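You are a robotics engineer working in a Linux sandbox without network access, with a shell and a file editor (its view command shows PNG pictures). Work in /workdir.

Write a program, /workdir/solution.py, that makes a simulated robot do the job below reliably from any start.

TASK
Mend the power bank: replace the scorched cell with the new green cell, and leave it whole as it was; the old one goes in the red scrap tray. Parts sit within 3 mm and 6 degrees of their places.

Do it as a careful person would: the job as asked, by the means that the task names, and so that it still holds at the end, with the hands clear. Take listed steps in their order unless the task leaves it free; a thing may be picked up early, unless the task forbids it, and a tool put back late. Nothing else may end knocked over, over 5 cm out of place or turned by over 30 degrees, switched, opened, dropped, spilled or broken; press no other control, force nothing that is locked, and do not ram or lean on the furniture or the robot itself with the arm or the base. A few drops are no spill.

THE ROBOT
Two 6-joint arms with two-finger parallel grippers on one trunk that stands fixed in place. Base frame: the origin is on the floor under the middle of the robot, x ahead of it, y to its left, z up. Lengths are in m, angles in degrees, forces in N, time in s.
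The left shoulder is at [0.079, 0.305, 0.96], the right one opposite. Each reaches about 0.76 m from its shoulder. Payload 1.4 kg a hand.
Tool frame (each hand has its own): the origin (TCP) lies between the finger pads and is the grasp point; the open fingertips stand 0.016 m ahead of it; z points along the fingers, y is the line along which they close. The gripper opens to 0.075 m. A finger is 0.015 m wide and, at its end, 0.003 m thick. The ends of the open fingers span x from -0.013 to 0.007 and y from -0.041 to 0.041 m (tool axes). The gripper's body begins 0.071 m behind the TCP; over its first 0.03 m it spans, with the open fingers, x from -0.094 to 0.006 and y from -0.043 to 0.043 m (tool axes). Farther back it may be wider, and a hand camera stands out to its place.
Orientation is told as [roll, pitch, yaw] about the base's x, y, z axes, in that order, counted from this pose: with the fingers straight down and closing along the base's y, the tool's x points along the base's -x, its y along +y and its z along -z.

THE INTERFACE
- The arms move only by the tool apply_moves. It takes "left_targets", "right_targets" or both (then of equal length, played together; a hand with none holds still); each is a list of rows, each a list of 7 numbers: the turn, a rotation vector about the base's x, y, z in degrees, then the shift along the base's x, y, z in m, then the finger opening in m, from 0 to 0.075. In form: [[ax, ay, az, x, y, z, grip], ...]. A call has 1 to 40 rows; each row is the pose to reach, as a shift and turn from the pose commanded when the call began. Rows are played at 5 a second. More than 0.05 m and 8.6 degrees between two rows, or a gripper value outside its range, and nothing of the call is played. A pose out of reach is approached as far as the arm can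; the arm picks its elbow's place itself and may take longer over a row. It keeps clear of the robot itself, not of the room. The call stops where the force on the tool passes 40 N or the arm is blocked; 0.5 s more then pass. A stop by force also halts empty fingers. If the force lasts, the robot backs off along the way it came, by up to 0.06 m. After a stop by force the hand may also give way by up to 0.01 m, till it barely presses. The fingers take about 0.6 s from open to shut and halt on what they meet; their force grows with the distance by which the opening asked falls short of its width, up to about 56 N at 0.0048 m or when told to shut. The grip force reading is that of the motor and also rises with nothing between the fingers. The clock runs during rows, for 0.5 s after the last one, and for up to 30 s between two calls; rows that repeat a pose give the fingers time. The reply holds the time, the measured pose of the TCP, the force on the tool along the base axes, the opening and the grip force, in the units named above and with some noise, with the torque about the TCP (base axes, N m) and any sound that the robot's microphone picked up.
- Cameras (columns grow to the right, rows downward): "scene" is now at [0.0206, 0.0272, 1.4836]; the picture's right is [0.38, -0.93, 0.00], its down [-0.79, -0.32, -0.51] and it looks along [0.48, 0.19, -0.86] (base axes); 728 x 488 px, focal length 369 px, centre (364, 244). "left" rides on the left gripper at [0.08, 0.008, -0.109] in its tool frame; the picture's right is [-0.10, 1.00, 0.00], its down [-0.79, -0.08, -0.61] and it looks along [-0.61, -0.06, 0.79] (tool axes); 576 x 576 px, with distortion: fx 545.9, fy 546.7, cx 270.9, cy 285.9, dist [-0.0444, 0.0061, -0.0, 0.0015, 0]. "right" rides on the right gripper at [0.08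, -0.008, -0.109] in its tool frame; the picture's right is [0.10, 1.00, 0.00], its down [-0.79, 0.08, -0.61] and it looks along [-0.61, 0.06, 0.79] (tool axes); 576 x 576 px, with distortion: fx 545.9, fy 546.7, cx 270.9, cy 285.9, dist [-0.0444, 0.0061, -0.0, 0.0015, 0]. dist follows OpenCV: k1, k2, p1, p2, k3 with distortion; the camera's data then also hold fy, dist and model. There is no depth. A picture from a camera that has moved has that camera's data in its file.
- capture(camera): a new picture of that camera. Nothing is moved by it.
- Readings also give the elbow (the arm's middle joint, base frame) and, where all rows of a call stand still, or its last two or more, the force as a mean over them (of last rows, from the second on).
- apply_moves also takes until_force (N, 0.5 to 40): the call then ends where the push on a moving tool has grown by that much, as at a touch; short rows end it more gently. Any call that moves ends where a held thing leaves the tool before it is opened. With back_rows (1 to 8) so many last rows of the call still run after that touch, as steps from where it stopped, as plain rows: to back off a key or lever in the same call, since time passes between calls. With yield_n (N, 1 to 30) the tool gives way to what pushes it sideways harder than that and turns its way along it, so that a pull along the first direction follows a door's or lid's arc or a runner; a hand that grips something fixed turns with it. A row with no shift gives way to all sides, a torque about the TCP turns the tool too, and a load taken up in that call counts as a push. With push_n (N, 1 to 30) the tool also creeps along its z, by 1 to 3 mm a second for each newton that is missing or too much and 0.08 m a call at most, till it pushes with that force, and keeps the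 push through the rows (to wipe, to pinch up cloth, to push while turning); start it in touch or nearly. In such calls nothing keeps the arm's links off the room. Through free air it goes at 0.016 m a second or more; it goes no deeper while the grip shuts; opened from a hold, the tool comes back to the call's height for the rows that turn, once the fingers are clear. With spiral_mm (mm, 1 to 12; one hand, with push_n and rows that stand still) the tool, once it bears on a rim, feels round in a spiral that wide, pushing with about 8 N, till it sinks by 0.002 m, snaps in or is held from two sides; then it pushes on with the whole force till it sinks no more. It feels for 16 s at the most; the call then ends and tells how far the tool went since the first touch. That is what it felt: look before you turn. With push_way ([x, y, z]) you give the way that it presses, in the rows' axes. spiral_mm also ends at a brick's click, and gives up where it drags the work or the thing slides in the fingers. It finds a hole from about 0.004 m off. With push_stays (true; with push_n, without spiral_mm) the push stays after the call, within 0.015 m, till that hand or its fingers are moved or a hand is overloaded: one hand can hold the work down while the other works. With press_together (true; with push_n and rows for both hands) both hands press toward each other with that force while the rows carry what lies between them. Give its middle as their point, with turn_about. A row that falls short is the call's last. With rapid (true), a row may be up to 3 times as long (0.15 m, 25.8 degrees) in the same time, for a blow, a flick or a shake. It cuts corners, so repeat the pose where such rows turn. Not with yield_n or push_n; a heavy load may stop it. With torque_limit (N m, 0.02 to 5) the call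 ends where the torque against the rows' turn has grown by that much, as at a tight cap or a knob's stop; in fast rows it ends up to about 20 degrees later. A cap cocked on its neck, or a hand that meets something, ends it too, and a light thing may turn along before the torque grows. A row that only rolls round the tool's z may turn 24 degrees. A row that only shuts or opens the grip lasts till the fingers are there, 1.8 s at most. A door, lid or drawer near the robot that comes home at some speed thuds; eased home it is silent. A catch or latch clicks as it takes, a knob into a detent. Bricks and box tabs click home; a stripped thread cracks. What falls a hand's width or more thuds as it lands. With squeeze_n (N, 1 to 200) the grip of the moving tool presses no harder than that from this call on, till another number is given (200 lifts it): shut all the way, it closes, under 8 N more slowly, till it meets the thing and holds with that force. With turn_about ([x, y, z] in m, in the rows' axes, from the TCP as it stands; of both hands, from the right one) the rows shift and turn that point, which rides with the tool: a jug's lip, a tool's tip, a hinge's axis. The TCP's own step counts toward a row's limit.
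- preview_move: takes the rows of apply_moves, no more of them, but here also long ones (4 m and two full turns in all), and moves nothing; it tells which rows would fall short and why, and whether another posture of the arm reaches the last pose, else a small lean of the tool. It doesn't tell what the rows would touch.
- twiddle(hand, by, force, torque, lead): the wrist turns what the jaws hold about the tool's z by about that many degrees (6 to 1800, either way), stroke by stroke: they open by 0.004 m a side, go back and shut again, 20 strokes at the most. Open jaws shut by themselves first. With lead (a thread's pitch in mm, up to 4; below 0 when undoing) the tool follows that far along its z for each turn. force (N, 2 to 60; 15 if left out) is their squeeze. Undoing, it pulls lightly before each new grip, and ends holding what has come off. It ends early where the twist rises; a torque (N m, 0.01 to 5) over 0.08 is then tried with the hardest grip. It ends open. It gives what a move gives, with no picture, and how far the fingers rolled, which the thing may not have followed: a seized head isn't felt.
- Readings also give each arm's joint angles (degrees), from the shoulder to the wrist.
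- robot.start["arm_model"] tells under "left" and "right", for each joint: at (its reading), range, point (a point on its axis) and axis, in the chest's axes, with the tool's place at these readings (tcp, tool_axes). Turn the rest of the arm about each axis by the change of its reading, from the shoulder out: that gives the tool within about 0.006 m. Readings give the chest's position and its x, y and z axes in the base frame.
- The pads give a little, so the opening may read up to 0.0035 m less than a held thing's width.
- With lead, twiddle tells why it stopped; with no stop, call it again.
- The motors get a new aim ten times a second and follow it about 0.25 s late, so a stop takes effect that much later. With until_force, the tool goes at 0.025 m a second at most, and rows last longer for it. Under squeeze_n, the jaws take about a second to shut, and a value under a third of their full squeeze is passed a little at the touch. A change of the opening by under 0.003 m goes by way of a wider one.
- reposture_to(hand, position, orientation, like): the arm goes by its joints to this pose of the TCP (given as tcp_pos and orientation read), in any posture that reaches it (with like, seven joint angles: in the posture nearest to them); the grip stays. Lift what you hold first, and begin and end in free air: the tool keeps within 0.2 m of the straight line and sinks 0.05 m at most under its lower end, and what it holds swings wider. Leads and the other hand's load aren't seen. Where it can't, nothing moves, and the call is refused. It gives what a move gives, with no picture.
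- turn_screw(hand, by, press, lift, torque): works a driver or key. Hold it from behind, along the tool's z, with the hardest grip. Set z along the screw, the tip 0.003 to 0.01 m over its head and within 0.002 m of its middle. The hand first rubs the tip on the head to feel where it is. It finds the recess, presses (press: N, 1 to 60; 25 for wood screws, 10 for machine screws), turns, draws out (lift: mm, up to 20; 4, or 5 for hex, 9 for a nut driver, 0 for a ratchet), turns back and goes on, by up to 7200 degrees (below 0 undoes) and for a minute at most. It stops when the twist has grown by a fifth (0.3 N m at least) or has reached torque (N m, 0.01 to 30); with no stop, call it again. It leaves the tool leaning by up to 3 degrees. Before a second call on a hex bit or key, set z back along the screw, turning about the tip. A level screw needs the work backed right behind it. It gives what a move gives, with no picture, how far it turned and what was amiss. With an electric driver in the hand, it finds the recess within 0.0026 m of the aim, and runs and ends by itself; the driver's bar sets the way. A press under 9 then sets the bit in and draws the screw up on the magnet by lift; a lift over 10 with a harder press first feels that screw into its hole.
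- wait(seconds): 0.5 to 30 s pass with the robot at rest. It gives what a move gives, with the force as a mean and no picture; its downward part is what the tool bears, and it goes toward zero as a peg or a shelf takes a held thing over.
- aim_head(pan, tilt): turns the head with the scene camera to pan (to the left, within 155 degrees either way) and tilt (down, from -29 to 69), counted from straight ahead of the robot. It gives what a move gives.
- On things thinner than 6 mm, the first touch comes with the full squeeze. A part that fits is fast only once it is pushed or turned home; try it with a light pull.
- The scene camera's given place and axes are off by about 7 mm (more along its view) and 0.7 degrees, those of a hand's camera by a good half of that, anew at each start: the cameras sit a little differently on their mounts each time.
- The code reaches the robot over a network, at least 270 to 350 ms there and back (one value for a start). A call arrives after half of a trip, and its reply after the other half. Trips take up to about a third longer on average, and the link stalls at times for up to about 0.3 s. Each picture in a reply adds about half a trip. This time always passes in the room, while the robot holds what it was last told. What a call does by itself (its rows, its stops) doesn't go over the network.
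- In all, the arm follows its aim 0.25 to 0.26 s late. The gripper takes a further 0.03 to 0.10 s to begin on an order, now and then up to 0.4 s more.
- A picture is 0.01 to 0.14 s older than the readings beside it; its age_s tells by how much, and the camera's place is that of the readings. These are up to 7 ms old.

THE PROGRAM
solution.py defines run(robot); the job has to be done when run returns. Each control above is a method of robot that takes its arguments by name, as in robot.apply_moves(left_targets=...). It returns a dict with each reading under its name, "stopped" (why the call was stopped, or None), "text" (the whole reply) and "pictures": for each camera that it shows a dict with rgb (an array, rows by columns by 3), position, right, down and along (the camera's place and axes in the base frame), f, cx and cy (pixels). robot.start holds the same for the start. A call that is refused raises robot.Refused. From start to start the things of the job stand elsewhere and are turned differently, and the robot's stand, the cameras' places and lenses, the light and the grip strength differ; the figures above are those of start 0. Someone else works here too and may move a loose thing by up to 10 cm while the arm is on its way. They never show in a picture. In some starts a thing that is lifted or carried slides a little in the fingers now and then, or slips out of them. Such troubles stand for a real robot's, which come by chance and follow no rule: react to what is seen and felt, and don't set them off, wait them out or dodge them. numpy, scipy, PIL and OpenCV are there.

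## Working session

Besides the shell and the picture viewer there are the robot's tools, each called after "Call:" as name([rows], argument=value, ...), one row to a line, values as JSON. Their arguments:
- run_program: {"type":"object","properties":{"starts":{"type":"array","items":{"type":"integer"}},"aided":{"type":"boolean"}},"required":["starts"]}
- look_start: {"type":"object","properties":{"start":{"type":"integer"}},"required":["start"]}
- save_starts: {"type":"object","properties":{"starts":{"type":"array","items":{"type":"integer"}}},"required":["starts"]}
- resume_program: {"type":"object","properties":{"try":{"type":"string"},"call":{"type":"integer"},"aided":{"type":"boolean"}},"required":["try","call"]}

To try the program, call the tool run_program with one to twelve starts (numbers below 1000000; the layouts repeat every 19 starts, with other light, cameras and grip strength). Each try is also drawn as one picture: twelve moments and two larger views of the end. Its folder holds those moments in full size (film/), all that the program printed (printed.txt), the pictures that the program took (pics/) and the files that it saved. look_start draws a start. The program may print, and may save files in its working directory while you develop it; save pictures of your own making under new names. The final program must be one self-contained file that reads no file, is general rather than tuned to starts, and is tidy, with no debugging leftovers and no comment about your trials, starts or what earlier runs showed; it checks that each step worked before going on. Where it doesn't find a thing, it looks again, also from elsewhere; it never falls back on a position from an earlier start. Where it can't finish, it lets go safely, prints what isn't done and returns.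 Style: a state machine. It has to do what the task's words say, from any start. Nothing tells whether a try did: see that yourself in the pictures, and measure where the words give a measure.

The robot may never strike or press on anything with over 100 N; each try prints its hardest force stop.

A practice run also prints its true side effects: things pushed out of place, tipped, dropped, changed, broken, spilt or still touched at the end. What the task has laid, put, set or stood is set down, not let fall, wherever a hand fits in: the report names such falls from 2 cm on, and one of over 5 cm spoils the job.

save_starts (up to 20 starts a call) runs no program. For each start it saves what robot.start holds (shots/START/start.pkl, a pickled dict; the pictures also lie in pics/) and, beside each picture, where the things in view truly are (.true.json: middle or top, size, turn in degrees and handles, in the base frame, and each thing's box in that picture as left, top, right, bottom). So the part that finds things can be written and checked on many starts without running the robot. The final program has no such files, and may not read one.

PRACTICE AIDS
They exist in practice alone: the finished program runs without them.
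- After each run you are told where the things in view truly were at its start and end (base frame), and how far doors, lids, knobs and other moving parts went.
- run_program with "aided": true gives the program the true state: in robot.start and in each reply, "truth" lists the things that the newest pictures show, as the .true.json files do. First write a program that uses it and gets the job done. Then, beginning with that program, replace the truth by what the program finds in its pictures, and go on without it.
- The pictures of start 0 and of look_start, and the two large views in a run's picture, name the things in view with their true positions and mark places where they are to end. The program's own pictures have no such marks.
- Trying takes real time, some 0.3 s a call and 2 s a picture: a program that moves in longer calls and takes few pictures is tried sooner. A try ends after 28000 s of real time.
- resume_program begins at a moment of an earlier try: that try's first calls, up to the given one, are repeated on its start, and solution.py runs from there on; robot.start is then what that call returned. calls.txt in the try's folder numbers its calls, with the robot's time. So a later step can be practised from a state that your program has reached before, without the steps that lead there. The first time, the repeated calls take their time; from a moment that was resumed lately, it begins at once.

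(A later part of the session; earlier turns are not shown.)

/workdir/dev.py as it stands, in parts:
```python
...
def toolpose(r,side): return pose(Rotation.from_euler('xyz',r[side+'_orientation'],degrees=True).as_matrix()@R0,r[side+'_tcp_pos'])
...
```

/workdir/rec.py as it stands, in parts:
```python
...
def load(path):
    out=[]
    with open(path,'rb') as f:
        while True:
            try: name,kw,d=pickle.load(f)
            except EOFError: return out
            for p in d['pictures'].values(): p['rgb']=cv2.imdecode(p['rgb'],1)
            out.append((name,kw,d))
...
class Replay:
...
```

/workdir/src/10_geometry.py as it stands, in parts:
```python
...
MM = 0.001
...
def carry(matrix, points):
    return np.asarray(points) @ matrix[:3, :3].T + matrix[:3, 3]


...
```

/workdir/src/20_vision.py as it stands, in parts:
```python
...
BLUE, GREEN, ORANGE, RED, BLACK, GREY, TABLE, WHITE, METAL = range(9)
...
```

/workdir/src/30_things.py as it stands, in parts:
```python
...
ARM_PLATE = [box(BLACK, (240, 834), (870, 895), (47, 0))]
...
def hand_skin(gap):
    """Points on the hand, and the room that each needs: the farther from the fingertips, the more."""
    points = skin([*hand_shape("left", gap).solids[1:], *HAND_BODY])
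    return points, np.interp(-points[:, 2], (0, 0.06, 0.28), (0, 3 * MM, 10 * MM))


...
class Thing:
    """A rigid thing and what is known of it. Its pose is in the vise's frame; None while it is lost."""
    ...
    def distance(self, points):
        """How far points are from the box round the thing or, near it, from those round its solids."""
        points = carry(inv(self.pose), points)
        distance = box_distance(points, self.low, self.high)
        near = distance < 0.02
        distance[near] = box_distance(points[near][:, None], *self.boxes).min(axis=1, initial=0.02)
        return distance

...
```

Call:
run_program(starts=[76,77,80,82,84,86,87,89,90,92,93,94], aided=true)

```text
start 76: the program ran to its end; ended at 489 s after 256 calls; force stops 0; side effects: none; picture: runs/017_start76/film.png
truly, at the start (base frame, m): new green cell middle [0.456, 0.149, 0.763], turned -107.0 degrees; blue cover middle [0.467, 0.283, 0.807], turned -45.0 degrees; red scrap tray top [0.269, 0.368, 0.734], turned -45.0 degrees; red scrap tray middle [0.269, 0.368, 0.742], turned -45.0 degrees; power bank leaflet middle [0.614, 0.469, 0.863], turned -50.0 degrees; zoom lens middle [0.042, 0.686, 0.776], turned -45.0 degrees
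truly, at the end (base frame, m): blue cover middle [0.467, 0.283, 0.807], turned -45.0 degrees; scorched cell middle [0.271, 0.367, 0.767], turned -64.0 degrees; red scrap tray top [0.269, 0.368, 0.734], turned -45.0 degrees; red scrap tray middle [0.269, 0.368, 0.742], turned -45.0 degrees; small monitor middle [0.255, 0.728, 0.775], turned -45.0 degrees; wooden monitor holder middle [0.255, 0.728, 0.739], turned -45.0 degrees; power bank leaflet middle [0.614, 0.469, 0.863], turned -50.0 degrees
The power bank is mended.

start 77: the program ran to its end; ended at 536 s after 278 calls; force stops 0; side effects: none; picture: runs/017_start77/film.png
truly, at the start (base frame, m): new green cell middle [0.495, 0.121, 0.763], turned 28.0 degrees; blue cover middle [0.48, -0.03, 0.807], turned -90.0 degrees; red scrap tray top [0.354, -0.076, 0.734], turned 15.0 degrees; red scrap tray middle [0.354, -0.076, 0.742], turned 15.0 degrees; white cell holder middle [0.41, -0.21, 0.739], turned -90.0 degrees
truly, at the end (base frame, m): new green cell middle [0.481, -0.04, 0.783], turned 58.0 degrees; blue cover middle [0.48, -0.03, 0.807], turned -90.0 degrees; scorched cell middle [0.355, -0.074, 0.767], turned -86.0 degrees; red scrap tray top [0.354, -0.076, 0.734], turned 15.0 degrees; white cell holder middle [0.41, -0.21, 0.739], turned -90.0 degrees; silver lens adapter middle [0.465, 0.475, 0.742], turned -90.0 degrees; zoom lens middle [0.465, 0.555, 0.776], turned -90.0 degrees; red column knob middle [0.55, 0.475, 0.739], turned -90.0 degrees; red scrap tray middle [0.354, -0.076, 0.742], turned 15.0 degrees; blue camera middle [0.55, 0.555, 0.75], turned -90.0 degrees; small monitor middle [0.645, 0.435, 0.775], turned -90.0 degrees
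grasp: the fingers did not close well on the contact bridge
The power bank is mended.

start 80: the program ran to its end; ended at 507 s after 255 calls; force stops 0; side effects: none; picture: runs/017_start80/film.png
truly, at the start (base frame, m): new green cell middle [0.511, -0.172, 0.763], turned 179.0 degrees; blue cover middle [0.48, -0.03, 0.807], turned -90.0 degrees; red scrap tray top [0.4, 0.17, 0.734], turned -90.0 degrees; white cell holder middle [0.41, -0.21, 0.739], turned -90.0 degrees; red scrap tray middle [0.4, 0.17, 0.742], turned -90.0 degrees; power bank leaflet middle [0.702, -0.124, 0.863], turned -71.0 degrees
truly, at the end (base frame, m): new green cell middle [0.48, -0.04, 0.783], turned 179.0 degrees; blue cover middle [0.48, -0.03, 0.807], turned -90.0 degrees; scorched cell middle [0.401, 0.146, 0.767], turned -110.0 degrees; red scrap tray top [0.4, 0.17, 0.734], turned -90.0 degrees; white cell holder middle [0.41, -0.21, 0.739], turned -90.0 degrees; red scrap tray middle [0.4, 0.17, 0.742], turned -90.0 degrees; silver lens adapter middle [0.465, 0.475, 0.742], turned -90.0 degrees; zoom lens middle [0.465, 0.555, 0.776], turned -90.0 degrees; red column knob middle [0.55, 0.475, 0.739], turned -90.0 degrees; small monitor middle [0.645, 0.435, 0.775], turned -90.0 degrees
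grasp: the fingers did not close well on the charging board
The power bank is mended.

start 82: the program ran to its end; ended at 530 s after 259 calls; force stops 0; side effects: none; picture: runs/017_start82/film.png
truly, at the start (base frame, m): new green cell middle [0.43, 0.131, 0.763], turned 168.0 degrees; blue cover middle [0.431, 0.247, 0.807], turned -45.0 degrees; red scrap tray top [0.233, 0.332, 0.734], turned -45.0 degrees; red scrap tray middle [0.233, 0.332, 0.742], turned -45.0 degrees; white cell holder middle [0.509, 0.071, 0.739], turned -45.0 degrees; power bank leaflet middle [0.635, 0.406, 0.863], turned -64.0 degrees
truly, at the end (base frame, m): blue cover middle [0.431, 0.247, 0.807], turned -45.0 degrees; scorched cell middle [0.25, 0.315, 0.767], turned -80.0 degrees; red scrap tray top [0.233, 0.332, 0.734], turned -45.0 degrees; red scrap tray middle [0.233, 0.332, 0.742], turned -45.0 degrees; small monitor middle [0.219, 0.693, 0.775], turned -45.0 degrees; wooden monitor holder middle [0.219, 0.693, 0.739], turned -45.0 degrees; zoom lens middle [0.007, 0.651, 0.776], turned -45.0 degrees; power bank leaflet middle [0.635, 0.406, 0.863], turned -64.0 degrees
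verify: the scorched cell did not stay where it was put
choose: neither hand can put the scorched cell in the scrap tray
choose: neither hand can put the scorched cell in the scrap tray
The power bank is mended.

start 84: the program ran to its end; ended at 497 s after 244 calls; force stops 0; side effects: none; picture: runs/017_start84/film.png
truly, at the start (base frame, m): new green cell middle [0.582, 0.304, 0.763], turned 3.0 degrees; blue cover middle [0.431, 0.389, 0.807], turned -45.0 degrees; red scrap tray top [0.233, 0.474, 0.734], turned -45.0 degrees; red scrap tray middle [0.233, 0.474, 0.742], turned -45.0 degrees; white cell holder middle [0.509, 0.212, 0.739], turned -45.0 degrees; power bank leaflet middle [0.667, 0.548, 0.863], turned -55.0 degrees
truly, at the end (base frame, m): blue cover middle [0.431, 0.389, 0.807], turned -45.0 degrees; scorched cell middle [0.239, 0.467, 0.767], turned -45.0 degrees; red scrap tray top [0.234, 0.474, 0.734], turned -45.0 degrees; red scrap tray middle [0.234, 0.474, 0.742], turned -45.0 degrees; zoom lens middle [0.007, 0.792, 0.776], turned -45.0 degrees
carry_over: the scrap tray is not where it was
The power bank is mended.

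start 86: the program ran to its end; ended at 516 s after 255 calls; force stops 0; side effects: none; picture: runs/017_start86/film.png
truly, at the start (base frame, m): new green cell middle [0.606, 0.275, 0.763], turned 98.0 degrees; blue cover middle [0.502, 0.247, 0.807], turned -45.0 degrees; red scrap tray top [0.457, 0.122, 0.734], turned 162.0 degrees; red scrap tray middle [0.457, 0.122, 0.742], turned 162.0 degrees; white cell holder middle [0.58, 0.071, 0.739], turned -45.0 degrees; red column knob middle [0.194, 0.654, 0.739], turned -45.0 degrees
truly, at the end (base frame, m): blue cover middle [0.502, 0.247, 0.807], turned -44.0 degrees; scorched cell middle [0.459, 0.122, 0.767], turned -37.0 degrees; red scrap tray top [0.458, 0.122, 0.734], turned 162.0 degrees; small monitor middle [0.29, 0.693, 0.775], turned -45.0 degrees; wooden monitor holder middle [0.29, 0.693, 0.739], turned -45.0 degrees
The power bank is mended.

start 87: the program ran to its end; ended at 477 s after 242 calls; force stops 0; side effects: none; picture: runs/017_start87/film.png
truly, at the start (base frame, m): new green cell middle [0.489, 0.32, 0.763], turned -81.0 degrees; blue cover middle [0.431, 0.247, 0.807], turned -45.0 degrees; red scrap tray top [0.353, 0.195, 0.734], turned -60.0 degrees; red scrap tray middle [0.353, 0.195, 0.742], turned -60.0 degrees; power bank leaflet middle [0.556, 0.483, 0.863], turned -43.0 degrees; white cell holder middle [0.509, 0.071, 0.739], turned -45.0 degrees; silver lens adapter middle [0.064, 0.594, 0.742], turned -45.0 degrees; red column knob middle [0.124, 0.654, 0.739], turned -45.0 degrees
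truly, at the end (base frame, m): blue cover middle [0.431, 0.247, 0.807], turned -45.0 degrees; scorched cell middle [0.353, 0.195, 0.767], turned -40.0 degrees; red scrap tray top [0.353, 0.195, 0.734], turned -60.0 degrees; small monitor middle [0.219, 0.693, 0.775], turned -45.0 degrees; wooden monitor holder middle [0.219, 0.693, 0.739], turned -45.0 degrees; zoom lens middle [0.007, 0.651, 0.776], turned -45.0 degrees; power bank leaflet middle [0.556, 0.483, 0.863], turned -43.0 degrees; red scrap tray middle [0.353, 0.195, 0.742], turned -60.0 degrees
The power bank is mended.

start 89: the program ran to its end; ended at 472 s after 237 calls; force stops 0; side effects: none; picture: runs/017_start89/film.png
truly, at the start (base frame, m): new green cell middle [0.366, -0.136, 0.763], turned 108.0 degrees; blue cover middle [0.48, -0.03, 0.807], turned -90.0 degrees; red scrap tray top [0.4, 0.17, 0.734], turned -90.0 degrees; white cell holder middle [0.41, -0.21, 0.739], turned -90.0 degrees; red scrap tray middle [0.4, 0.17, 0.742], turned -90.0 degrees
truly, at the end (base frame, m): new green cell middle [0.48, -0.04, 0.783], turned 107.0 degrees; blue cover middle [0.48, -0.03, 0.807], turned -90.0 degrees; scorched cell middle [0.401, 0.173, 0.767], turned -130.0 degrees; red scrap tray top [0.4, 0.17, 0.734], turned -90.0 degrees; white cell holder middle [0.41, -0.21, 0.739], turned -90.0 degrees; red scrap tray middle [0.4, 0.17, 0.742], turned -90.0 degrees; silver lens adapter middle [0.465, 0.475, 0.742], turned -90.0 degrees; zoom lens middle [0.465, 0.555, 0.776], turned -90.0 degrees; red column knob middle [0.55, 0.475, 0.739], turned -90.0 degrees; blue camera middle [0.55, 0.555, 0.75], turned -90.0 degrees; small monitor middle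 [0.645, 0.435, 0.775], turned -90.0 degrees
The power bank is mended.

start 90: the program ran to its end; ended at 501 s after 252 calls; force stops 0; side effects: none; picture: runs/017_start90/film.png
truly, at the start (base frame, m): new green cell middle [0.278, -0.134, 0.763], turned 117.0 degrees; blue cover middle [0.48, -0.03, 0.807], turned -90.0 degrees; red scrap tray top [0.4, 0.17, 0.734], turned -90.0 degrees; white cell holder middle [0.41, -0.21, 0.739], turned -90.0 degrees; red scrap tray middle [0.4, 0.17, 0.742], turned -90.0 degrees
truly, at the end (base frame, m): blue cover middle [0.48, -0.03, 0.807], turned -90.0 degrees; scorched cell middle [0.401, 0.173, 0.767], turned -129.0 degrees; red scrap tray top [0.4, 0.17, 0.734], turned -90.0 degrees; white cell holder middle [0.41, -0.21, 0.739], turned -90.0 degrees; red scrap tray middle [0.4, 0.17, 0.742], turned -90.0 degrees; silver lens adapter middle [0.465, 0.475, 0.742], turned -90.0 degrees; zoom lens middle [0.465, 0.555, 0.776], turned -90.0 degrees; red column knob middle [0.55, 0.475, 0.739], turned -90.0 degrees; blue camera middle [0.55, 0.555, 0.75], turned -90.0 degrees; small monitor middle [0.645, 0.435, 0.775], turned -90.0 degrees
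The power bank is mended.

start 92: the program ran to its end; ended at 532 s after 267 calls; force stops 0; side effects: none; picture: runs/017_start92/film.png
truly, at the start (base frame, m): new green cell middle [0.624, 0.029, 0.763], turned 75.0 degrees; blue cover middle [0.502, 0.247, 0.807], turned -45.0 degrees; red scrap tray top [0.453, 0.131, 0.734], turned -78.0 degrees; red scrap tray middle [0.453, 0.131, 0.742], turned -78.0 degrees; white cell holder middle [0.58, 0.071, 0.739], turned -45.0 degrees
truly, at the end (base frame, m): blue cover middle [0.502, 0.247, 0.807], turned -45.0 degrees; scorched cell middle [0.454, 0.13, 0.767], turned -39.0 degrees; red scrap tray top [0.453, 0.131, 0.734], turned -78.0 degrees; small monitor middle [0.29, 0.693, 0.775], turned -45.0 degrees; wooden monitor holder middle [0.29, 0.693, 0.739], turned -45.0 degrees
grasp: the fingers did not close well on the charging board
grasp: the fingers did not close well on the new cell
The power bank is mended.

start 93: the program ran to its end; ended at 476 s after 240 calls; force stops 0; side effects: none; picture: runs/017_start93/film.png
truly, at the start (base frame, m): new green cell middle [0.405, -0.122, 0.763], turned -22.0 degrees; blue cover middle [0.48, -0.13, 0.807], turned -90.0 degrees; red scrap tray top [0.4, 0.07, 0.734], turned -90.0 degrees; red scrap tray middle [0.4, 0.07, 0.742], turned -90.0 degrees; white cell holder middle [0.41, -0.31, 0.739], turned -90.0 degrees; power bank leaflet middle [0.668, -0.146, 0.863], turned -93.0 degrees
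truly, at the end (base frame, m): new green cell middle [0.48, -0.14, 0.783], turned -20.0 degrees; blue cover middle [0.48, -0.13, 0.807], turned -90.0 degrees; scorched cell middle [0.399, 0.074, 0.767], turned -89.0 degrees; red scrap tray top [0.4, 0.07, 0.734], turned -90.0 degrees; white cell holder middle [0.41, -0.31, 0.739], turned -90.0 degrees; zoom lens middle [0.465, 0.455, 0.776], turned -90.0 degrees; silver lens adapter middle [0.465, 0.375, 0.742], turned -90.0 degrees; red column knob middle [0.55, 0.375, 0.739], turned -90.0 degrees; red scrap tray middle [0.4, 0.07, 0.742], turned -90.0 degrees; blue camera middle [0.55, 0.455, 0.75], turned -90.0 degrees; focus arm middle [0.506, 0.56, 0.744], turned -90.0 degrees; small monitor middle [0.645, 0.335, 0.775], turned -90.0 degrees
The power bank is mended.

start 94: the program ran to its end; ended at 404 s after 153 calls; force stops 0; side effects: none; picture: runs/017_start94/film.png
truly, at the start (base frame, m): new green cell middle [0.482, 0.334, 0.763], turned -37.0 degrees; blue cover middle [0.431, 0.318, 0.807], turned -45.0 degrees; red scrap tray top [0.233, 0.403, 0.734], turned -45.0 degrees; red scrap tray middle [0.233, 0.403, 0.742], turned -45.0 degrees; white cell holder middle [0.509, 0.141, 0.739], turned -45.0 degrees
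truly, at the end (base frame, m): green cell middle [0.409, 0.34, 0.783], turned -45.0 degrees; green cell middle [0.424, 0.326, 0.783], turned -45.0 degrees; new green cell middle [0.482, 0.334, 0.763], turned -37.0 degrees; green cell middle [0.454, 0.296, 0.783], turned -45.0 degrees; orange contact bridge middle [0.422, 0.097, 0.734], turned -45.0 degrees; charging board middle [0.389, 0.491, 0.738], turned -45.0 degrees; blue cover middle [0.339, 0.225, 0.769], turned -45.0 degrees; scorched cell middle [0.252, 0.386, 0.767], turned -64.0 degrees; red scrap tray top [0.233, 0.403, 0.734], turned -45.0 degrees; red scrap tray middle [0.233, 0.403, 0.742], turned -45.0 degrees; white cell holder middle [0.509, 0.141, 0.739], turned -45.0 degrees; silver lens adapter middle [0.064, 0.665, 0.742], turned -45.0 degrees; red column knob middle [0.124, 0.725, 0.739], turned -45.0 degrees; power bank leaflet middle [0.584, 0.557, 0.863], turned -52.0 degrees; zoom lens middle [0.007, 0.721, 0.776], turned -45.0 degrees
carry_over: the left arm was stopped in row 23 (left hand): the held thing left the tool; the commanded pose is now the measured one
verify: the scorched cell did not stay where it was put
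choose: neither hand can put the scorched cell in the scrap tray
approach: the scorched cell is not where it was
approach: row 1 steps farther than a row can; nothing moved
approach: row 1 steps farther than a row can; nothing moved
approach: row 1 steps farther than a row can; nothing moved
approach: row 1 steps farther than a row can; nothing moved
approach: row 1 steps farther than a row can; nothing moved
approach: row 1 steps farther than a row can; nothing moved
approach: row 1 steps farther than a row can; nothing moved
approach: row 1 steps farther than a row can; nothing moved
approach: row 1 steps farther than a row can; nothing moved
approach: row 1 steps farther than a row can; nothing moved
leave: row 1 steps farther than a row can; nothing moved
Not done: putting the scorched cell in the scrap tray.
Not done: putting the new cell in the power bank.
Not done: putting the contact bridge in the power bank.
Not done: putting the charging board in the power bank.
Not done: putting the cover in the power bank.
```

```bash
cd /workdir && python story.py 017 && cat lg.sh && grep -n "TROUBLE" runs/017_start94/log.txt | head -5; grep -n "TROUBLE" runs/017_start82/log.txt runs/017_start84/log.txt
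```

```text
# 017_start76 cpu 61 (+z0 m0.60 [-199 -78 38]) l2>+z0
# 017_start77 cpu 72 (+z0 m0.50 [45 -125 36]) r4>+z0 (+z0 m0.61 [-153 16 33]) r2>+z0 !158 the fingers did not close well on the contact 
# 017_start80 cpu 67 !46 the fingers did not close well on the charging (+z0 m0.59 [-181 -79 37]) r3>+z0
# 017_start82 cpu 90 !96 the scorched cell did not stay where it was pu (+y0 m0.65 [-261 -74 9]) !96 neither hand can put the scorched cell in the  (+y0 m0.54 [-260 -66 9]) (+z0 m0.65 [-197 -81 37]) l1>+z0 (+z0 m0.61 [-178 -80 36]) l2>+z0
# 017_start84 cpu 67 
  44 MOVED scrap tray !88 the scrap tray is not where it was (+z0 m0.59 [-193 -81 39]) l2>+z0 
  119 MOVED scrap tray 
  154 MOVED scrap tray
# 017_start86 cpu 70 (+z0 m0.78 [55 93 32]) l2>+z0 (+z0 m0.59 [57 -119 38]) l3>+z0 (+z0 m0.72 [57 93 30]) l1>+z0
# 017_start87 cpu 62 (+z0 m0.80 [-10 91 32]) l2>+z0 (+z0 m0.60 [-18 -93 36]) l2>+z0
# 017_start89 cpu 65 (+z0 m0.64 [-207 -78 36]) r3>+z0
# 017_start90 cpu 67 (+z0 m0.77 [103 -204 34]) r3>+z0 (+z0 m0.60 [-207 -75 36]) r2>+z0
# 017_start92 cpu 76 !42 the fingers did not close well on the charging (+z0 m0.56 [49 -116 37]) l4>+z0 !116 the fingers did not close well on the new cell (+z0 m0.64 [241 -70 31]) l4>+z0 (+z0 m0.69 [240 -70 32]) l1>+z0
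# 017_start93 cpu 61 (+z0 m0.58 [-204 -81 38]) r2>+z0
# 017_start94 cpu 115 (+z0 m0.68 [25 46 33]) l1>+z0 !48 the left arm was stopped in row 23 (left hand) (+z0 m0.91 [-152 98 9]) l2>+z0 !127 the scorched cell did not stay where it was pu (+z0 m0.61 [-154 -245 32]) !127 neither hand can put the scorched cell in the  (-y0 m0.52 [-45 -117 9]) l33>+x0 !135 the scorched cell is not where it was (+z0 m0.59 [-175 -78 36]) l0>+z0 !143 row 1 steps farther than a row can; nothing mo (+z0 m0.60 [-174 -78 36]) l0>+z0
#!/bin/bash
# lg.sh run from to [exclude-regex]
awk -v a=$2 -v b=$3 '$1>=a && $1<=b' runs/$1/log.txt | grep -Ev "${4:-travel|mount}" | sed 's/creep.*//; s/  */ /g; s/\[ /[/g' | cut -c1-210
112:  48    TROUBLE the left arm was stopped in row 23 (left hand): the held thing left the tool; the commanded pose is now the measured one
282: 127    TROUBLE the scorched cell did not stay where it was put
287: 127    TROUBLE neither hand can put the scorched cell in the scrap tray
309: 135    TROUBLE the scorched cell is not where it was
330: 143    TROUBLE row 1 steps farther than a row can; nothing moved
runs/017_start82/log.txt:215:  96    TROUBLE the scorched cell did not stay where it was put
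runs/017_start82/log.txt:220:  96    TROUBLE neither hand can put the scorched cell in the scrap tray
runs/017_start82/log.txt:235: 101    TROUBLE neither hand can put the scorched cell in the scrap tray
runs/017_start84/log.txt:205:  88    TROUBLE the scrap tray is not where it was
```

```bash
cd /workdir && ./lg.sh 017_start94 120 145 | cut -c1-260 | head -70; ./lg.sh 017_start82 94 103 "mv|travel" ; ./lg.sh 017_start84 0 160 | grep -i "tray" | grep -v "==" | cut -c1-250
```

```text
 120 mv l 2 t 281.8 [-180.5 -78.8 72.3] F [-1.5, 0.9, -0.1] gap 17.1 29.2 
 121 mv l 2 t 283.1 [-179.9 -76.6 73.4] F [0.6, 1.0, -0.6] gap 17.1 29.5 
 122 mv l 5 t 285.1 [-180.7 -76.3 67.8] F [-0.3, 0.5, -0.1] gap 17.1 29.2 
 122 down 0.0 0.55
 123 mv l 3 t 286.6 [-180.5 -76.3 67.5] F [0.3, 0.5, 5.0] gap 17.1 30.1 
 123 down -2.5 0.32
 123 == release scorched cell in the scrap tray cpu 46
 124 mv l 2 t 288.0 [-180.6 -76.2 67.7] F [0.4, 0.0, 2.1] gap 17.1 30.0 
 125 mv l 5 t 289.8 [-181. -76.3 67.5] F [0.1, 0.4, 0.1] gap 39.1 0.1 
 126 mv l 8 t 292.4 [-206.3 -66.9 110.8] F [0.1, 0.3, -0.3] gap 39.1 0.0 
 126 == verify scorched cell in the scrap tray cpu 46
 127 vise 0.7 208 corr [-0.16 -0.12 -0.17 1.42 -0.11 -0.9 ] 
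 127 measure scorched cell False 0.58 45 [0.26 -0.13 -0.19 0.88 0.26 -0.15] mid [-175.23 -77.9 36.96] TRUE [-174.66 -78.49 37. ] yaw -19.0 tilt 0
 127 sightings scorched cell | +z0 s0.72 m0.61 [-154. -245. 32.] | -y0 s0.69 m0.59 [-22. -118. 9.] TRUE [-174.66 -78.49 37. ] yaw -19.0 tilt 0
 127 TROUBLE the scorched cell did not stay where it was put
 127 == recover scorched cell in the scrap tray cpu 48
 127 == next_step scorched cell in the scrap tray cpu 48
 127 == choose scorched cell in the scrap tray cpu 48
 127 plan scorched cell NONE
 127 TROUBLE neither hand can put the scorched cell in the scrap tray
 127 == recover scorched cell in the scrap tray cpu 53
 127 == next_step scorched cell in the scrap tray cpu 53
 127 == search scorched cell in the scrap tray cpu 53
 128 mv l 26 t 306.8 [-262.5 -59.3 280.1] F [0.6, -0.5, 0.5] gap 39.1 0.0 
 130 head vise 0.76 73.69
 130 sightings scorched cell TRUE [-174.66 -78.49 37. ] yaw -19.0 tilt 0
 131 mv l 25 t 317.7 [-129.6 -221.8 135.7] F [0.2, 0.6, 0.5] gap 74.9 0.1 
 132 vise 0.0 0 corr [-0. -0. 0. -0. -0. 0.] 
 132 sightings scorched cell | -y0 s0.56 m0.52 [-45. -117. 9.] | +z4 s0.55 m0.65 [-71. -148. 70.] TRUE [-174.66 -78.49 37. ] yaw -19.0 tilt 0
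 132 == next_step scorched cell in the scrap tray cpu 58
 132 == choose scorched cell in the scrap tray cpu 58
 132 plan scorched cell 32.53 left tool z [0.19 -0.18 -0.97] at [11.07 -3.05 32.6 ] goal +x0 [127. -1. 127. -233. -79. 13.]
 132 == approach scorched cell in the scrap tray cpu 59
 133 mv l 22 t 326.9 [-37.8 -110.8 92.1] F [-0.6, 1.2, 4.2] gap 74.9 0.1 
 134 vise 0.86 138 corr [0.33 0.32 0.03 0.3 0.66 -0.06] 
 134 measure scorched cell False 0.43 7 [0.97 0.01 0. -0. 0.42 0.9 ] mid [-44.26 -116.45 8.69] TRUE [-174.66 -78.49 37. ] yaw -19.0 tilt 0
 134 sightings scorched cell TRUE [-174.66 -78.49 37. ] yaw -19.0 tilt 0
 135 mv l 5 t 330.2 [-33.8 -110. 143. ] F [-1.4, 0.4, -0.7] gap 74.9 0.0 
 135 TROUBLE the scorched cell is not where it was
 135 == recover scorched cell in the scrap tray cpu 61
 135 == next_step scorched cell in the scrap tray cpu 61
 135 == search scorched cell in the scrap tray cpu 61
 136 mv l 19 t 335.1 [-260.9 -58.6 282.1] F [0.4, -0.1, -0.8] gap 74.9 0.1 
 138 head vise 0.75 73.75
 138 sightings scorched cell TRUE [-174.66 -78.49 37. ] yaw -19.0 tilt 0
 139 mv l 17 t 343.1 [-162.9 -145.7 119.7] F [-0.2, -0.1, 0.7] gap 74.9 0.0 
 140 vise 0.73 45 corr [0.06 -0.2 -0.13 1.07 -0.11 0.12] 
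 140 sightings scorched cell | +z0 s0.52 m0.59 [-175. -78. 36.] TRUE [-174.66 -78.49 37. ] yaw -19.0 tilt 0
 140 == next_step scorched cell in the scrap tray cpu 65
 140 == choose scorched cell in the scrap tray cpu 65
 140 plan scorched cell 0.06 left tool z [-0.18 0.18 -0.97] at [-4.98 0. 63.99] goal +z0 [0. -0. 140. -201. -79. 4.]
 140 == approach scorched cell in the scrap tray cpu 70
 141 mv l 25 t 353.0 [-160.7 -146.5 120.8] F [0.0, -1.6, 0.2] gap 39.9 0.1 
 142 vise 0.81 57 corr [0.04 0.01 0.05 0.31 0.21 -0.3 ] 
 142 measure scorched cell False 0.59 42 [-0.08 0.14 -0.54 -0.28 -0.1 0.11] mid [-174.46 -78.43 36.5 ] TRUE [-174.66 -78.49 37. ] yaw -19.0 tilt 0
 142 sightings scorched cell | +z0 s0.77 m0.60 [-174. -78. 36.] | +z0 s0.77 m0.60 [-175. -78. 37.] TRUE [-174.66 -78.49 37. ] yaw -19.0 tilt 0
 143 TROUBLE row 1 steps farther than a row can; nothing moved
 143 == recover scorched cell in the scrap tray cpu 72
 143 == next_step scorched cell in the scrap tray cpu 72
 143 == choose scorched cell in the scrap tray cpu 72
 143 plan scorched cell 0.06 left tool z [-0.18 0.18 -0.97] at [-4.98 0. 63.99] goal +z0 [0. -0. 140. -201. -79. 4.]
 143 == approach scorched cell in the scrap tray cpu 77
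 144 TROUBLE row 1 steps farther than a row can; nothing moved
 144 == recover scorched cell in the scrap tray cpu 77
 144 == next_step scorched cell in the scrap tray cpu 77
 144 == choose scorched cell in the scrap tray cpu 77
 144 plan scorched cell 0.06 left tool z [-0.18 0.18 -0.97] at [4.98 -0. 63.99] goal +z0 [0. 0. -40. -201. -79. 4.]
 144 == approach scorched cell in the scrap tray cpu 81
 145 TROUBLE row 1 steps farther than a row can; nothing moved
 145 == recover scorched cell in the scrap tray cpu 81
 95 == verify scorched cell in the scrap tray cpu 28
 96 vise 0.74 49 corr [-0.17 -0.14 0.42 0.51 -0.86 1.82] 
 96 measure scorched cell False 0.6 46 [-0.17 0.1 0.59 1.05 -0.18 1.22] mid [-197.61 -80.79 37.97] TRUE [-197.28 -79.9 37. ] yaw -40.0 tilt 0
 96 sightings scorched cell | +y0 s0.79 m0.65 [-261. -74. 9.] | -y0 s0.79 m0.64 [-260. -73. 9.] TRUE [-197.28 -79.9 37. ] yaw -40.0 tilt 0
 96 TROUBLE the scorched cell did not stay where it was put
 96 == recover scorched cell in the scrap tray cpu 31
 96 == next_step scorched cell in the scrap tray cpu 31
 96 == choose scorched cell in the scrap tray cpu 31
 96 plan scorched cell NONE
 96 TROUBLE neither hand can put the scorched cell in the scrap tray
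 96 == recover scorched cell in the scrap tray cpu 33
 96 == next_step scorched cell in the scrap tray cpu 33
 96 == search scorched cell in the scrap tray cpu 33
 99 head vise 0.74 69.0
 99 sightings scorched cell TRUE [-197.28 -79.9 37. ] yaw -40.0 tilt 0
 101 vise 0.67 69 corr [-0. -0.13 0.03 1.19 0.41 -0.17] 
 101 sightings scorched cell | +y0 s0.81 m0.54 [-260. -66. 9.] | +y1 s0.67 m0.55 [-266. -68. 25.] TRUE [-197.28 -79.9 37. ] yaw -40.0 tilt 0
 101 == next_step scorched cell in the scrap tray cpu 38
 101 == choose scorched cell in the scrap tray cpu 38
 101 plan scorched cell NONE
 101 TROUBLE neither hand can put the scorched cell in the scrap tray
 101 == recover scorched cell in the scrap tray cpu 40
 101 == next_step scorched cell in the scrap tray cpu 40
 101 == search scorched cell in the scrap tray cpu 40
 4 sightings scrap tray | +z0 s1.33 m0.95 [-205. -81. 12.] TRUE [-200.11 -79.9 12. ] yaw 0.0 tilt 0
 20 measure scrap tray True 0.62 12 [-0.01 0. 0.09 0.1 0.84 0.07] mid [-204.87 -79.8 12.07] TRUE [-200.11 -79.9 12. ] yaw 0.0 tilt 0
 44 measure scrap tray False 0.49 9 [-0. 0.01 0.2 0.48 -0.26 -0.03] mid [-204.48 -80.89 11.97] TRUE [-200.11 -79.9 12. ] yaw 0.0 tilt 0
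 44 sightings scrap tray | +z0 s0.62 m0.50 [-190. -95. 12.] TRUE [-200.11 -79.9 12. ] yaw 0.0 tilt 0
 44 MOVED scrap tray
 62 measure scrap tray False 0.48 8 [0. 0. -0.16 -0.32 0.13 -0.04] mid [-189.76 -95.25 11.92] TRUE [-200.11 -79.9 12. ] yaw 0.0 tilt 0
 62 sightings scrap tray TRUE [-200.11 -79.9 12. ] yaw 0.0 tilt 0
 86 measure scrap tray False 0.47 8 [0. -0. -0.1 -0.46 0.52 -0.03] mid [-190.15 -95.38 11.94] TRUE [-200.11 -79.9 12. ] yaw 0.0 tilt 0
 86 sightings scrap tray TRUE [-200.11 -79.9 12. ] yaw 0.0 tilt 0
 88 measure scrap tray False 0.47 48 [-0.1 -0.21 0.33 -0.44 -4.43 -0.04] mid [-185.22 -95.47 11.93] TRUE [-200.11 -79.9 12. ] yaw 0.0 tilt 0
 88 sightings scrap tray | +z0 s1.32 m0.88 [-196. -79. 7.] TRUE [-200.11 -79.9 12. ] yaw 0.0 tilt 0
 88 TROUBLE the scrap tray is not where it was
 90 measure scrap tray True 0.81 14 [0. -0.02 0.75 -7.66 0.44 0.26] mid [-203.5 -78.07 7.53] TRUE [-200.11 -79.9 12. ] yaw 0.0 tilt 0
 92 measure scrap tray True 0.88 83 [0.43 -0.02 0.31 2.45 -2.8 -2.29] mid [-193.38 -81.44 5.02] TRUE [-200.11 -79.9 12. ] yaw 0.0 tilt 0
 119 measure scrap tray False 0.2 4 [0. 0.01 -0.47 -0.38 2.37 0.2 ] mid [-193.77 -79.07 5.24] TRUE [-199.4 -79.2 12. ] yaw 0.0 tilt 0
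 119 sightings scrap tray | +z0 s0.64 m0.53 [-225. -95. 12.] TRUE [-199.4 -79.2 12. ] yaw 0.0 tilt 0
 119 MOVED scrap tray
 154 measure scrap tray False 0.3 4 [0. -0. 0.11 0.23 -0.44 0.02] mid [-224.71 -94.87 11.73] TRUE [-199.4 -79.2 12. ] yaw 0.0 tilt 0
 154 sightings scrap tray | +z0 s0.93 m0.68 [-189. -95. 12.] TRUE [-199.4 -79.2 12. ] yaw 0.0 tilt 0
 154 MOVED scrap tray
```

```bash
cd /workdir && cat mont.py | head -30; ls runs/017_start94 | head -80 | tr '\n' ' '
```

```text
import sys,cv2,numpy as np,glob,os
def mont(files,out,cols=3,rot=True,scale=1.0):
    ims=[]
    for f in files:
        im=cv2.imread(f) if isinstance(f,str) else f
        if rot and im.shape[0]==576 and im.shape[1]==576: im=im[::-1,::-1].copy()
        if scale!=1: im=cv2.resize(im,None,fx=scale,fy=scale,interpolation=cv2.INTER_CUBIC if scale>1 else cv2.INTER_AREA)
        if isinstance(f,str): cv2.putText(im,os.path.basename(f)[:-4],(5,18),0,0.55,(0,255,255),1)
        ims.append(im)
    h=max(i.shape[0] for i in ims); w=max(i.shape[1] for i in ims)
    rows=(len(ims)+cols-1)//cols
    M=np.zeros((rows*h,cols*w,3),np.uint8)
    for k,im in enumerate(ims):
        M[(k//cols)*h:(k//cols)*h+im.shape[0],(k%cols)*w:(k%cols)*w+im.shape[1]]=im
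    cv2.imwrite(out,M)
if __name__=='__main__':
    mont(sys.argv[4:],sys.argv[1],int(sys.argv[2]),True,float(sys.argv[3]))
calls.txt f0004.jpg f0006.jpg f0008.jpg f0010.jpg f0015.jpg f0017.jpg f0019.jpg f0024.jpg f0026.jpg f0028.jpg f0035.jpg f0037.jpg f0039.jpg f0045.jpg f0047.jpg f0054.jpg f0056.jpg f0058.jpg f0060.jpg f0066.jpg f0068.jpg f0070.jpg f0077.jpg f0079.jpg f0082.jpg f0090.jpg f0092.jpg f0094.jpg f0103.jpg f0105.jpg f0107.jpg f0109.jpg f0114.jpg f0116.jpg f0118.jpg f0127.jpg f0132.jpg f0134.jpg f0140.jpg f0142.jpg film film.png log.txt pics printed.txt rec.pkl solution.py 
```

```bash
cd /workdir && python mont.py v/a.png 3 0.6 runs/017_start94/f0127.jpg runs/017_start94/f0132.jpg runs/017_start82/f0096.jpg runs/017_start82/f0101.jpg runs/017_start84/f0044.jpg runs/017_start84/f0088.jpg
```

```text
(no output)
```

View /workdir/v/a.png

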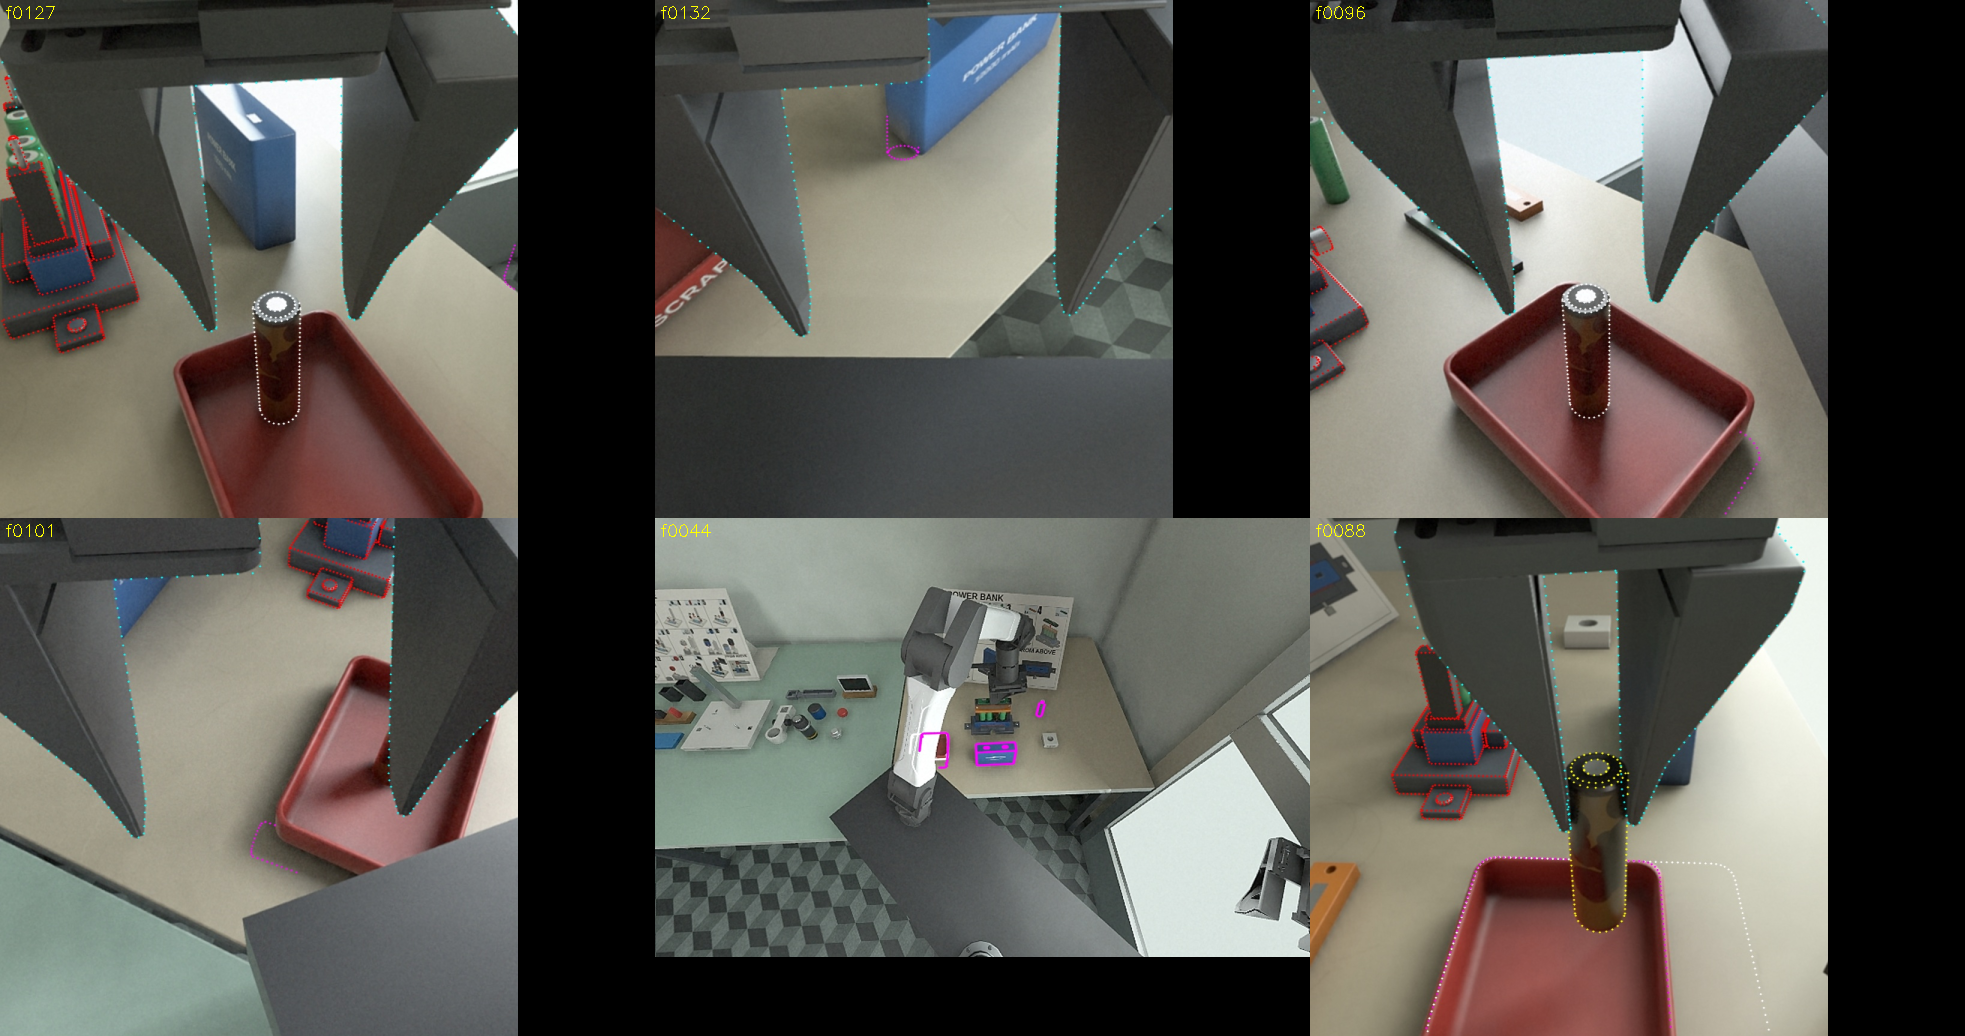

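```bash
cd /workdir && cat rec.py dev.py tr.py; python - <<'E'
import pickle
from rec import *
r=Replay('runs/017_start94/rec.pkl')
for k in (139,141,143):
    e=r.log[k]; print(k,type(e),[type(x) for x in e] if isinstance(e,tuple) else '')
    rep=e[-1]
    print(rep['text'][:1500] if isinstance(rep,dict) else rep)
E
```

```text
import pickle,time,cv2,numpy as np
class Rec:
    """dev wrapper: records every reply"""
    def __init__(s,robot):
        s._r=robot; s.start=robot.start; s.Refused=robot.Refused; s.f=open('rec.pkl','wb'); s.n=0; s.truth={}; s._put('start',{},robot.start)
    def _put(s,name,kw,rep):
        d=dict(rep); d['pictures']={k:{**p,'rgb':cv2.imencode('.png',np.ascontiguousarray(p['rgb']))[1]} for k,p in (rep.get('pictures') or {}).items()}
        for t in rep.get('truth') or []:
            if 'centre' in t: s.truth[t['name']]=t
        s.last=rep
        pickle.dump((name,kw,d),s.f); s.f.flush()
    def __getattr__(s,name):
        def call(**kw):
            s.n+=1
            try: rep=getattr(s._r,name)(**kw)
            except s.Refused as e: s._put(name,kw,{'refused':str(e)}); raise
            s._put(name,kw,rep); return rep
        return call
def load(path):
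    out=[]
    with open(path,'rb') as f:
        while True:
            try: name,kw,d=pickle.load(f)
            except EOFError: return out
            for p in d['pictures'].values(): p['rgb']=cv2.imdecode(p['rgb'],1)
            out.append((name,kw,d))
class End(BaseException): pass
class Replay:
    class Refused(Exception): pass
    def __init__(s,path): s.log=load(path); s.start=s.last=s.log[0][2]; s.n=0; s.truth={}
    def __getattr__(s,name):
        def call(**kw):
            s.n+=1
            if s.n>=len(s.log) or s.log[s.n][0]!=name: raise End(f'replay ends at {s.n}: asked {name}')
            d=s.last=s.log[s.n][2]
            if 'refused' in d: raise s.Refused(d['refused'])
            for t in d.get('truth') or []:
                if 'centre' in t: s.truth[t['name']]=t
            return d
        return call
import glob,pickle,json,sys
for f in sorted(glob.glob('/workdir/src/*.py')): exec(compile(open(f).read(),f,'exec'))
exec(compile(open('/workdir/tracing.py').read(),'/workdir/tracing.py','exec')); TR=_T
from mont import mont
R0=np.diag([-1.,1.,-1.])
def toolpose(r,side): return pose(Rotation.from_euler('xyz',r[side+'_orientation'],degrees=True).as_matrix()@R0,r[side+'_tcp_pos'])
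def draw(view,items,s=1.5,gamma=0.7,hide=(),rot=True):
    im=(255*(np.clip(view.rgb[:,:,::-1],0,255)/255)**gamma).astype('uint8'); im=cv2.resize(im,None,fx=s,fy=s,interpolation=cv2.INTER_CUBIC)
    cols=[(0,0,255),(0,255,255),(255,0,255),(255,255,0),(0,128,255),(255,255,255)]
    for k,(sh,T) in enumerate(items):
        e=sh.edges(view,T,[x for j,x in enumerate(items) if j!=k]+list(hide))
        for p in e.pixels: cv2.circle(im,tuple(int(round(x*8)) for x in (p+.5)*s-.5),7,cols[k%6],-1,cv2.LINE_AA,3)
    return im[::-1,::-1].copy() if rot and view.size[0]==view.size[1] else im
def tw(T): t=to_twist(T); return np.r_[t[:3]/DEG,t[3:]/MM]
# print how the truth of things changes through a run
import sys; from rec import *
L=load(f'runs/{sys.argv[1]}/rec.pkl'); last={}
for n,(name,kw,d) in enumerate(L):
    for t in d.get('truth') or []:
        if 'centre' in t and sys.argv[2] in t['name']:
            k=(tuple(t['centre']),t['yaw'],t['tilt'])
            if k!=last.get(t['name']): print(); print(t['name'],k,end=' ')
            print(n,end=' '); last[t['name']]=k
print()
139 <class 'tuple'> [<class 'str'>, <class 'dict'>, <class 'dict'>]
clock: 343.1
left_tcp_pos: [0.2112, 0.3292, 0.8469]
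left_orientation: [1.0, 7.3, -12.2]
left_ft_force: [-0.2, -0.1, 0.7]
left_mean force: [-0.25, 0.33, 0.4]
left_ft_torque: [-0.03, 0.02, 0.0]
left_finger_gap: 0.0749
left_grip_force: 0.0
left_joint angles: [-3.4, -0.8, 0.0, 139.5, 48.1, 92.9, -15.5]
left_elbow: [0.076, 0.3012, 1.2241]
right_tcp_pos: [0.2807, -0.2696, 1.011]
right_orientation: [0.3, -8.1, 7.4]
right_ft_force: [-0.7, 0.1, -0.4]
right_mean force: [0.04, 0.1, 0.23]
right_ft_torque: [-0.03, 0.0, -0.02]
right_finger_gap: 0.0749
right_grip_force: 0.1
right_joint angles: [7.6, -8.1, 0.0, 104.2, 75.8, 89.7, 0.2]
right_elbow: [0.0429, -0.302, 1.221]
left joints allow a turn about the tool's z of: [80.0, -10.0]
chest position: [0.0003, 0.0001, 0.9599]
chest axes: [[1.0, 0.0, 0.0], [0.0, 1.0, 0.0], [0.0, 0.0, 1.0]]
head pan, tilt: [34.0, 58.2]
141 <class 'tuple'> [<class 'str'>, <class 'dict'>, <class 'dict'>]
clock: 353.0
left_tcp_pos: [0.212, 0.3287, 0.8479]
left_orientation: [3.5, 5.5, -0.8]
left_ft_force: [0.0, -1.6, 0.2]
left_ft_torque: [-0.03, 0.0, -0.04]
left_finger_gap: 0.0399
left_grip_force: 0.1
left_joint angles: [-4.8, -2.1, 0.0, 139.9, 47.3, 94.0, -5.6]
left_elbow: [0.0701, 0.301, 1.224]
left hand out of reach, approached as far as the arm can: row 6 (row 6: the arm would meet the robot's body; short by 0.0 m and 5.0 degrees)
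right_tcp_pos: [0.2807, -0.2696, 1.011]
right_orientation: [0.3, -8.1, 7.4]
right_ft_force: [-0.7, 0.2, 1.0]
right_ft_torque: [0.02, -0.02, -0.03]
right_finger_gap: 0.0749
right_grip_force: 0.1
right_joint angles: [7.6, -8.1, 0.0, 104.2, 75.8, 89.7, 0.2]
right_elbow: [0.0429, -0.302, 1.221]
left joints allow a turn about the tool's z of: [120.0, 0.0]
chest position: [0.0003, 0.0001, 0.9599]
chest axes: [[1.0, 0.0, 0.0], [0.0, 1.0, 0.0], [0.0, 0.0, 1.0]]
head pan, tilt: [34.0, 58.2]
143 <class 'tuple'> [<class 'str'>, <class 'dict'>, <class 'dict'>]Traceback (most recent call last):
  File "<stdin>", line 7, in <module>
KeyError: 'text'
```

```bash
cd /workdir && export OMP_NUM_THREADS=1 OPENBLAS_NUM_THREADS=1 && cat > t13.py <<'E'
from dev import *
import types
def raw(p):
    with open(p,'rb') as f:
        while True:
            try: yield pickle.load(f)
            except EOFError: return
pl=Thing('p',ARM_PLATE,BLACK); pl.pose=np.eye(4)
allr=[]
for d in sorted(glob.glob('runs/*/rec.pkl')):
    for n,(name,kw,r) in enumerate(raw(d)):
        if name!='apply_moves' or 'text' not in r: continue
        side='left' if 'left_targets' in kw else 'right'
        T=toolpose(r,side); pts,needs=hand_skin(round(r[side+'_finger_gap']/MM)); D=pl.distance(carry(T,pts)); i=D.argmin()
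        short=[l for l in r['text'].splitlines() if 'out of reach' in l]
        allr.append((D[i],d[5:-8],n,(pts[i]/MM).round(),bool(short)))
        if short: print(d[5:-8],n,round(D[i]/MM),(pts[i]/MM).round(),r[side+'_joint angles'],short[0][60:170])
for a in sorted(allr,key=first)[:14]: print(round(a[0]/MM),*a[1:])
E
python t13.py
```

```text
017_start94 131 5 [  6.  45. -11.] [9.6, 5.1, 0.0, 135.7, 58.4, 83.6, 16.2] w 24 (row 24: the arm would meet the robot's body; short by 0.025 m and 3.0 degrees)
017_start94 141 41 [  6. -27. -21.] [-4.8, -2.1, 0.0, 139.9, 47.3, 94.0, -5.6] w 6 (row 6: the arm would meet the robot's body; short by 0.0 m and 5.0 degrees)
2 010_start18 94 [  6. -48. -97.] False
2 010_start18 93 [  6. -48. -92.] False
2 010_start18 97 [   6.  -48. -101.] False
2 010_start18 95 [   6.  -48. -101.] False
2 010_start18 96 [   6.  -48. -101.] False
3 010_start18 92 [  6. -48. -92.] False
4 010_start18 90 [  6. -48. -62.] False
5 017_start94 131 [  6.  45. -11.] True
6 010_start7 94 [-38. -48. -66.] False
8 010_start6 158 [ 105.  -25. -119.] False
8 010_start7 93 [-16. -48. -92.] False
8 011_start40 92 [  6. -48. -97.] False
9 010_start7 81 [-16. -48. -62.] False
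9 011_start40 93 [  6. -48. -97.] False
```

```bash
cd /workdir && export OMP_NUM_THREADS=1 OPENBLAS_NUM_THREADS=1 && sed -i "s/pl=Thing('p',ARM_PLATE,BLACK)/pl=Thing('p',[box(BLACK,(90,90),(895,1020),(65,302))],BLACK)/; s/pts,needs=hand_skin/T=np.diag([1,1 if side=='left' else -1,1,1])@T; pts,needs=hand_skin/; s/\[:14\]/[:25]/" t13.py && python t13.py; python - <<'E'
import pickle,numpy as np
r=pickle.load(open('/workdir/runs/017_start94/rec.pkl','rb'))[2]
print(np.round(r['arm_model']['left']['point'],3), r['arm_model']['left']['at'],r['arm_model']['left']['tcp'])
E
```

```text
017_start94 131 1 [105.  25. -95.] [9.6, 5.1, 0.0, 135.7, 58.4, 83.6, 16.2] w 24 (row 24: the arm would meet the robot's body; short by 0.025 m and 3.0 degrees)
017_start94 141 6 [105. -25. -95.] [-4.8, -2.1, 0.0, 139.9, 47.3, 94.0, -5.6] w 6 (row 6: the arm would meet the robot's body; short by 0.0 m and 5.0 degrees)
1 017_start94 131 [105.  25. -95.] True
6 017_start94 139 [105. -25. -95.] False
6 017_start94 141 [105. -25. -95.] True
10 011_start56 152 [105. -25. -95.] False
10 011_start56 59 [105. -25. -95.] False
11 011_start56 28 [105. -25. -95.] False
11 011_start56 183 [105. -25. -95.] False
11 011_start56 90 [105. -25. -95.] False
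12 011_start56 214 [105. -25. -95.] False
12 011_start56 121 [105. -25. -95.] False
17 015_start59 98 [ 105.  -25. -135.] False
38 011_start56 69 [105.   5. -95.] False
38 016_start65 62 [ 105.  -25. -135.] False
38 011_start56 193 [105.   5. -95.] False
38 011_start56 131 [105.   5. -95.] False
39 011_start56 224 [105.   5. -95.] False
39 011_start56 38 [105.   5. -95.] False
39 011_start56 162 [105.   5. -95.] False
39 011_start56 100 [105.   5. -95.] False
39 011_start49 31 [105. -25. -95.] False
45 011_start49 91 [105. -25. -95.] False
47 011_start49 63 [105. -25. -95.] False
48 011_start49 48 [105. -25. -95.] False
49 015_start69 28 [ 105.  -25. -135.] False
50 011_start56 65 [ 105.   25. -135.] False
[[ 0.06   0.3   -0.041]
 [ 0.08   0.3    0.   ]
 [ 0.08   0.3    0.   ]
 [ 0.05   0.3    0.262]
 [ 0.297  0.303  0.312]
 [ 0.337  0.304  0.239]
 [ 0.297  0.303  0.203]] [-0.81, -6.64, 0.0, 98.91, 87.35, 89.82, -0.32] [0.2542, 0.3025, 0.0719]
```

```bash
cd /workdir && python - <<'E'
import cv2
im=cv2.imread('runs/017_start84/f0044.jpg'); a=im[100:560,330:720]
im=cv2.imread('runs/017_start84/f0154.jpg'); b=im[100:560,330:720]
import numpy as np
cv2.imwrite('v/a.png',cv2.resize(np.hstack([a,b]),None,fx=1.8,fy=1.8))
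E
```

```text
(no output)
```

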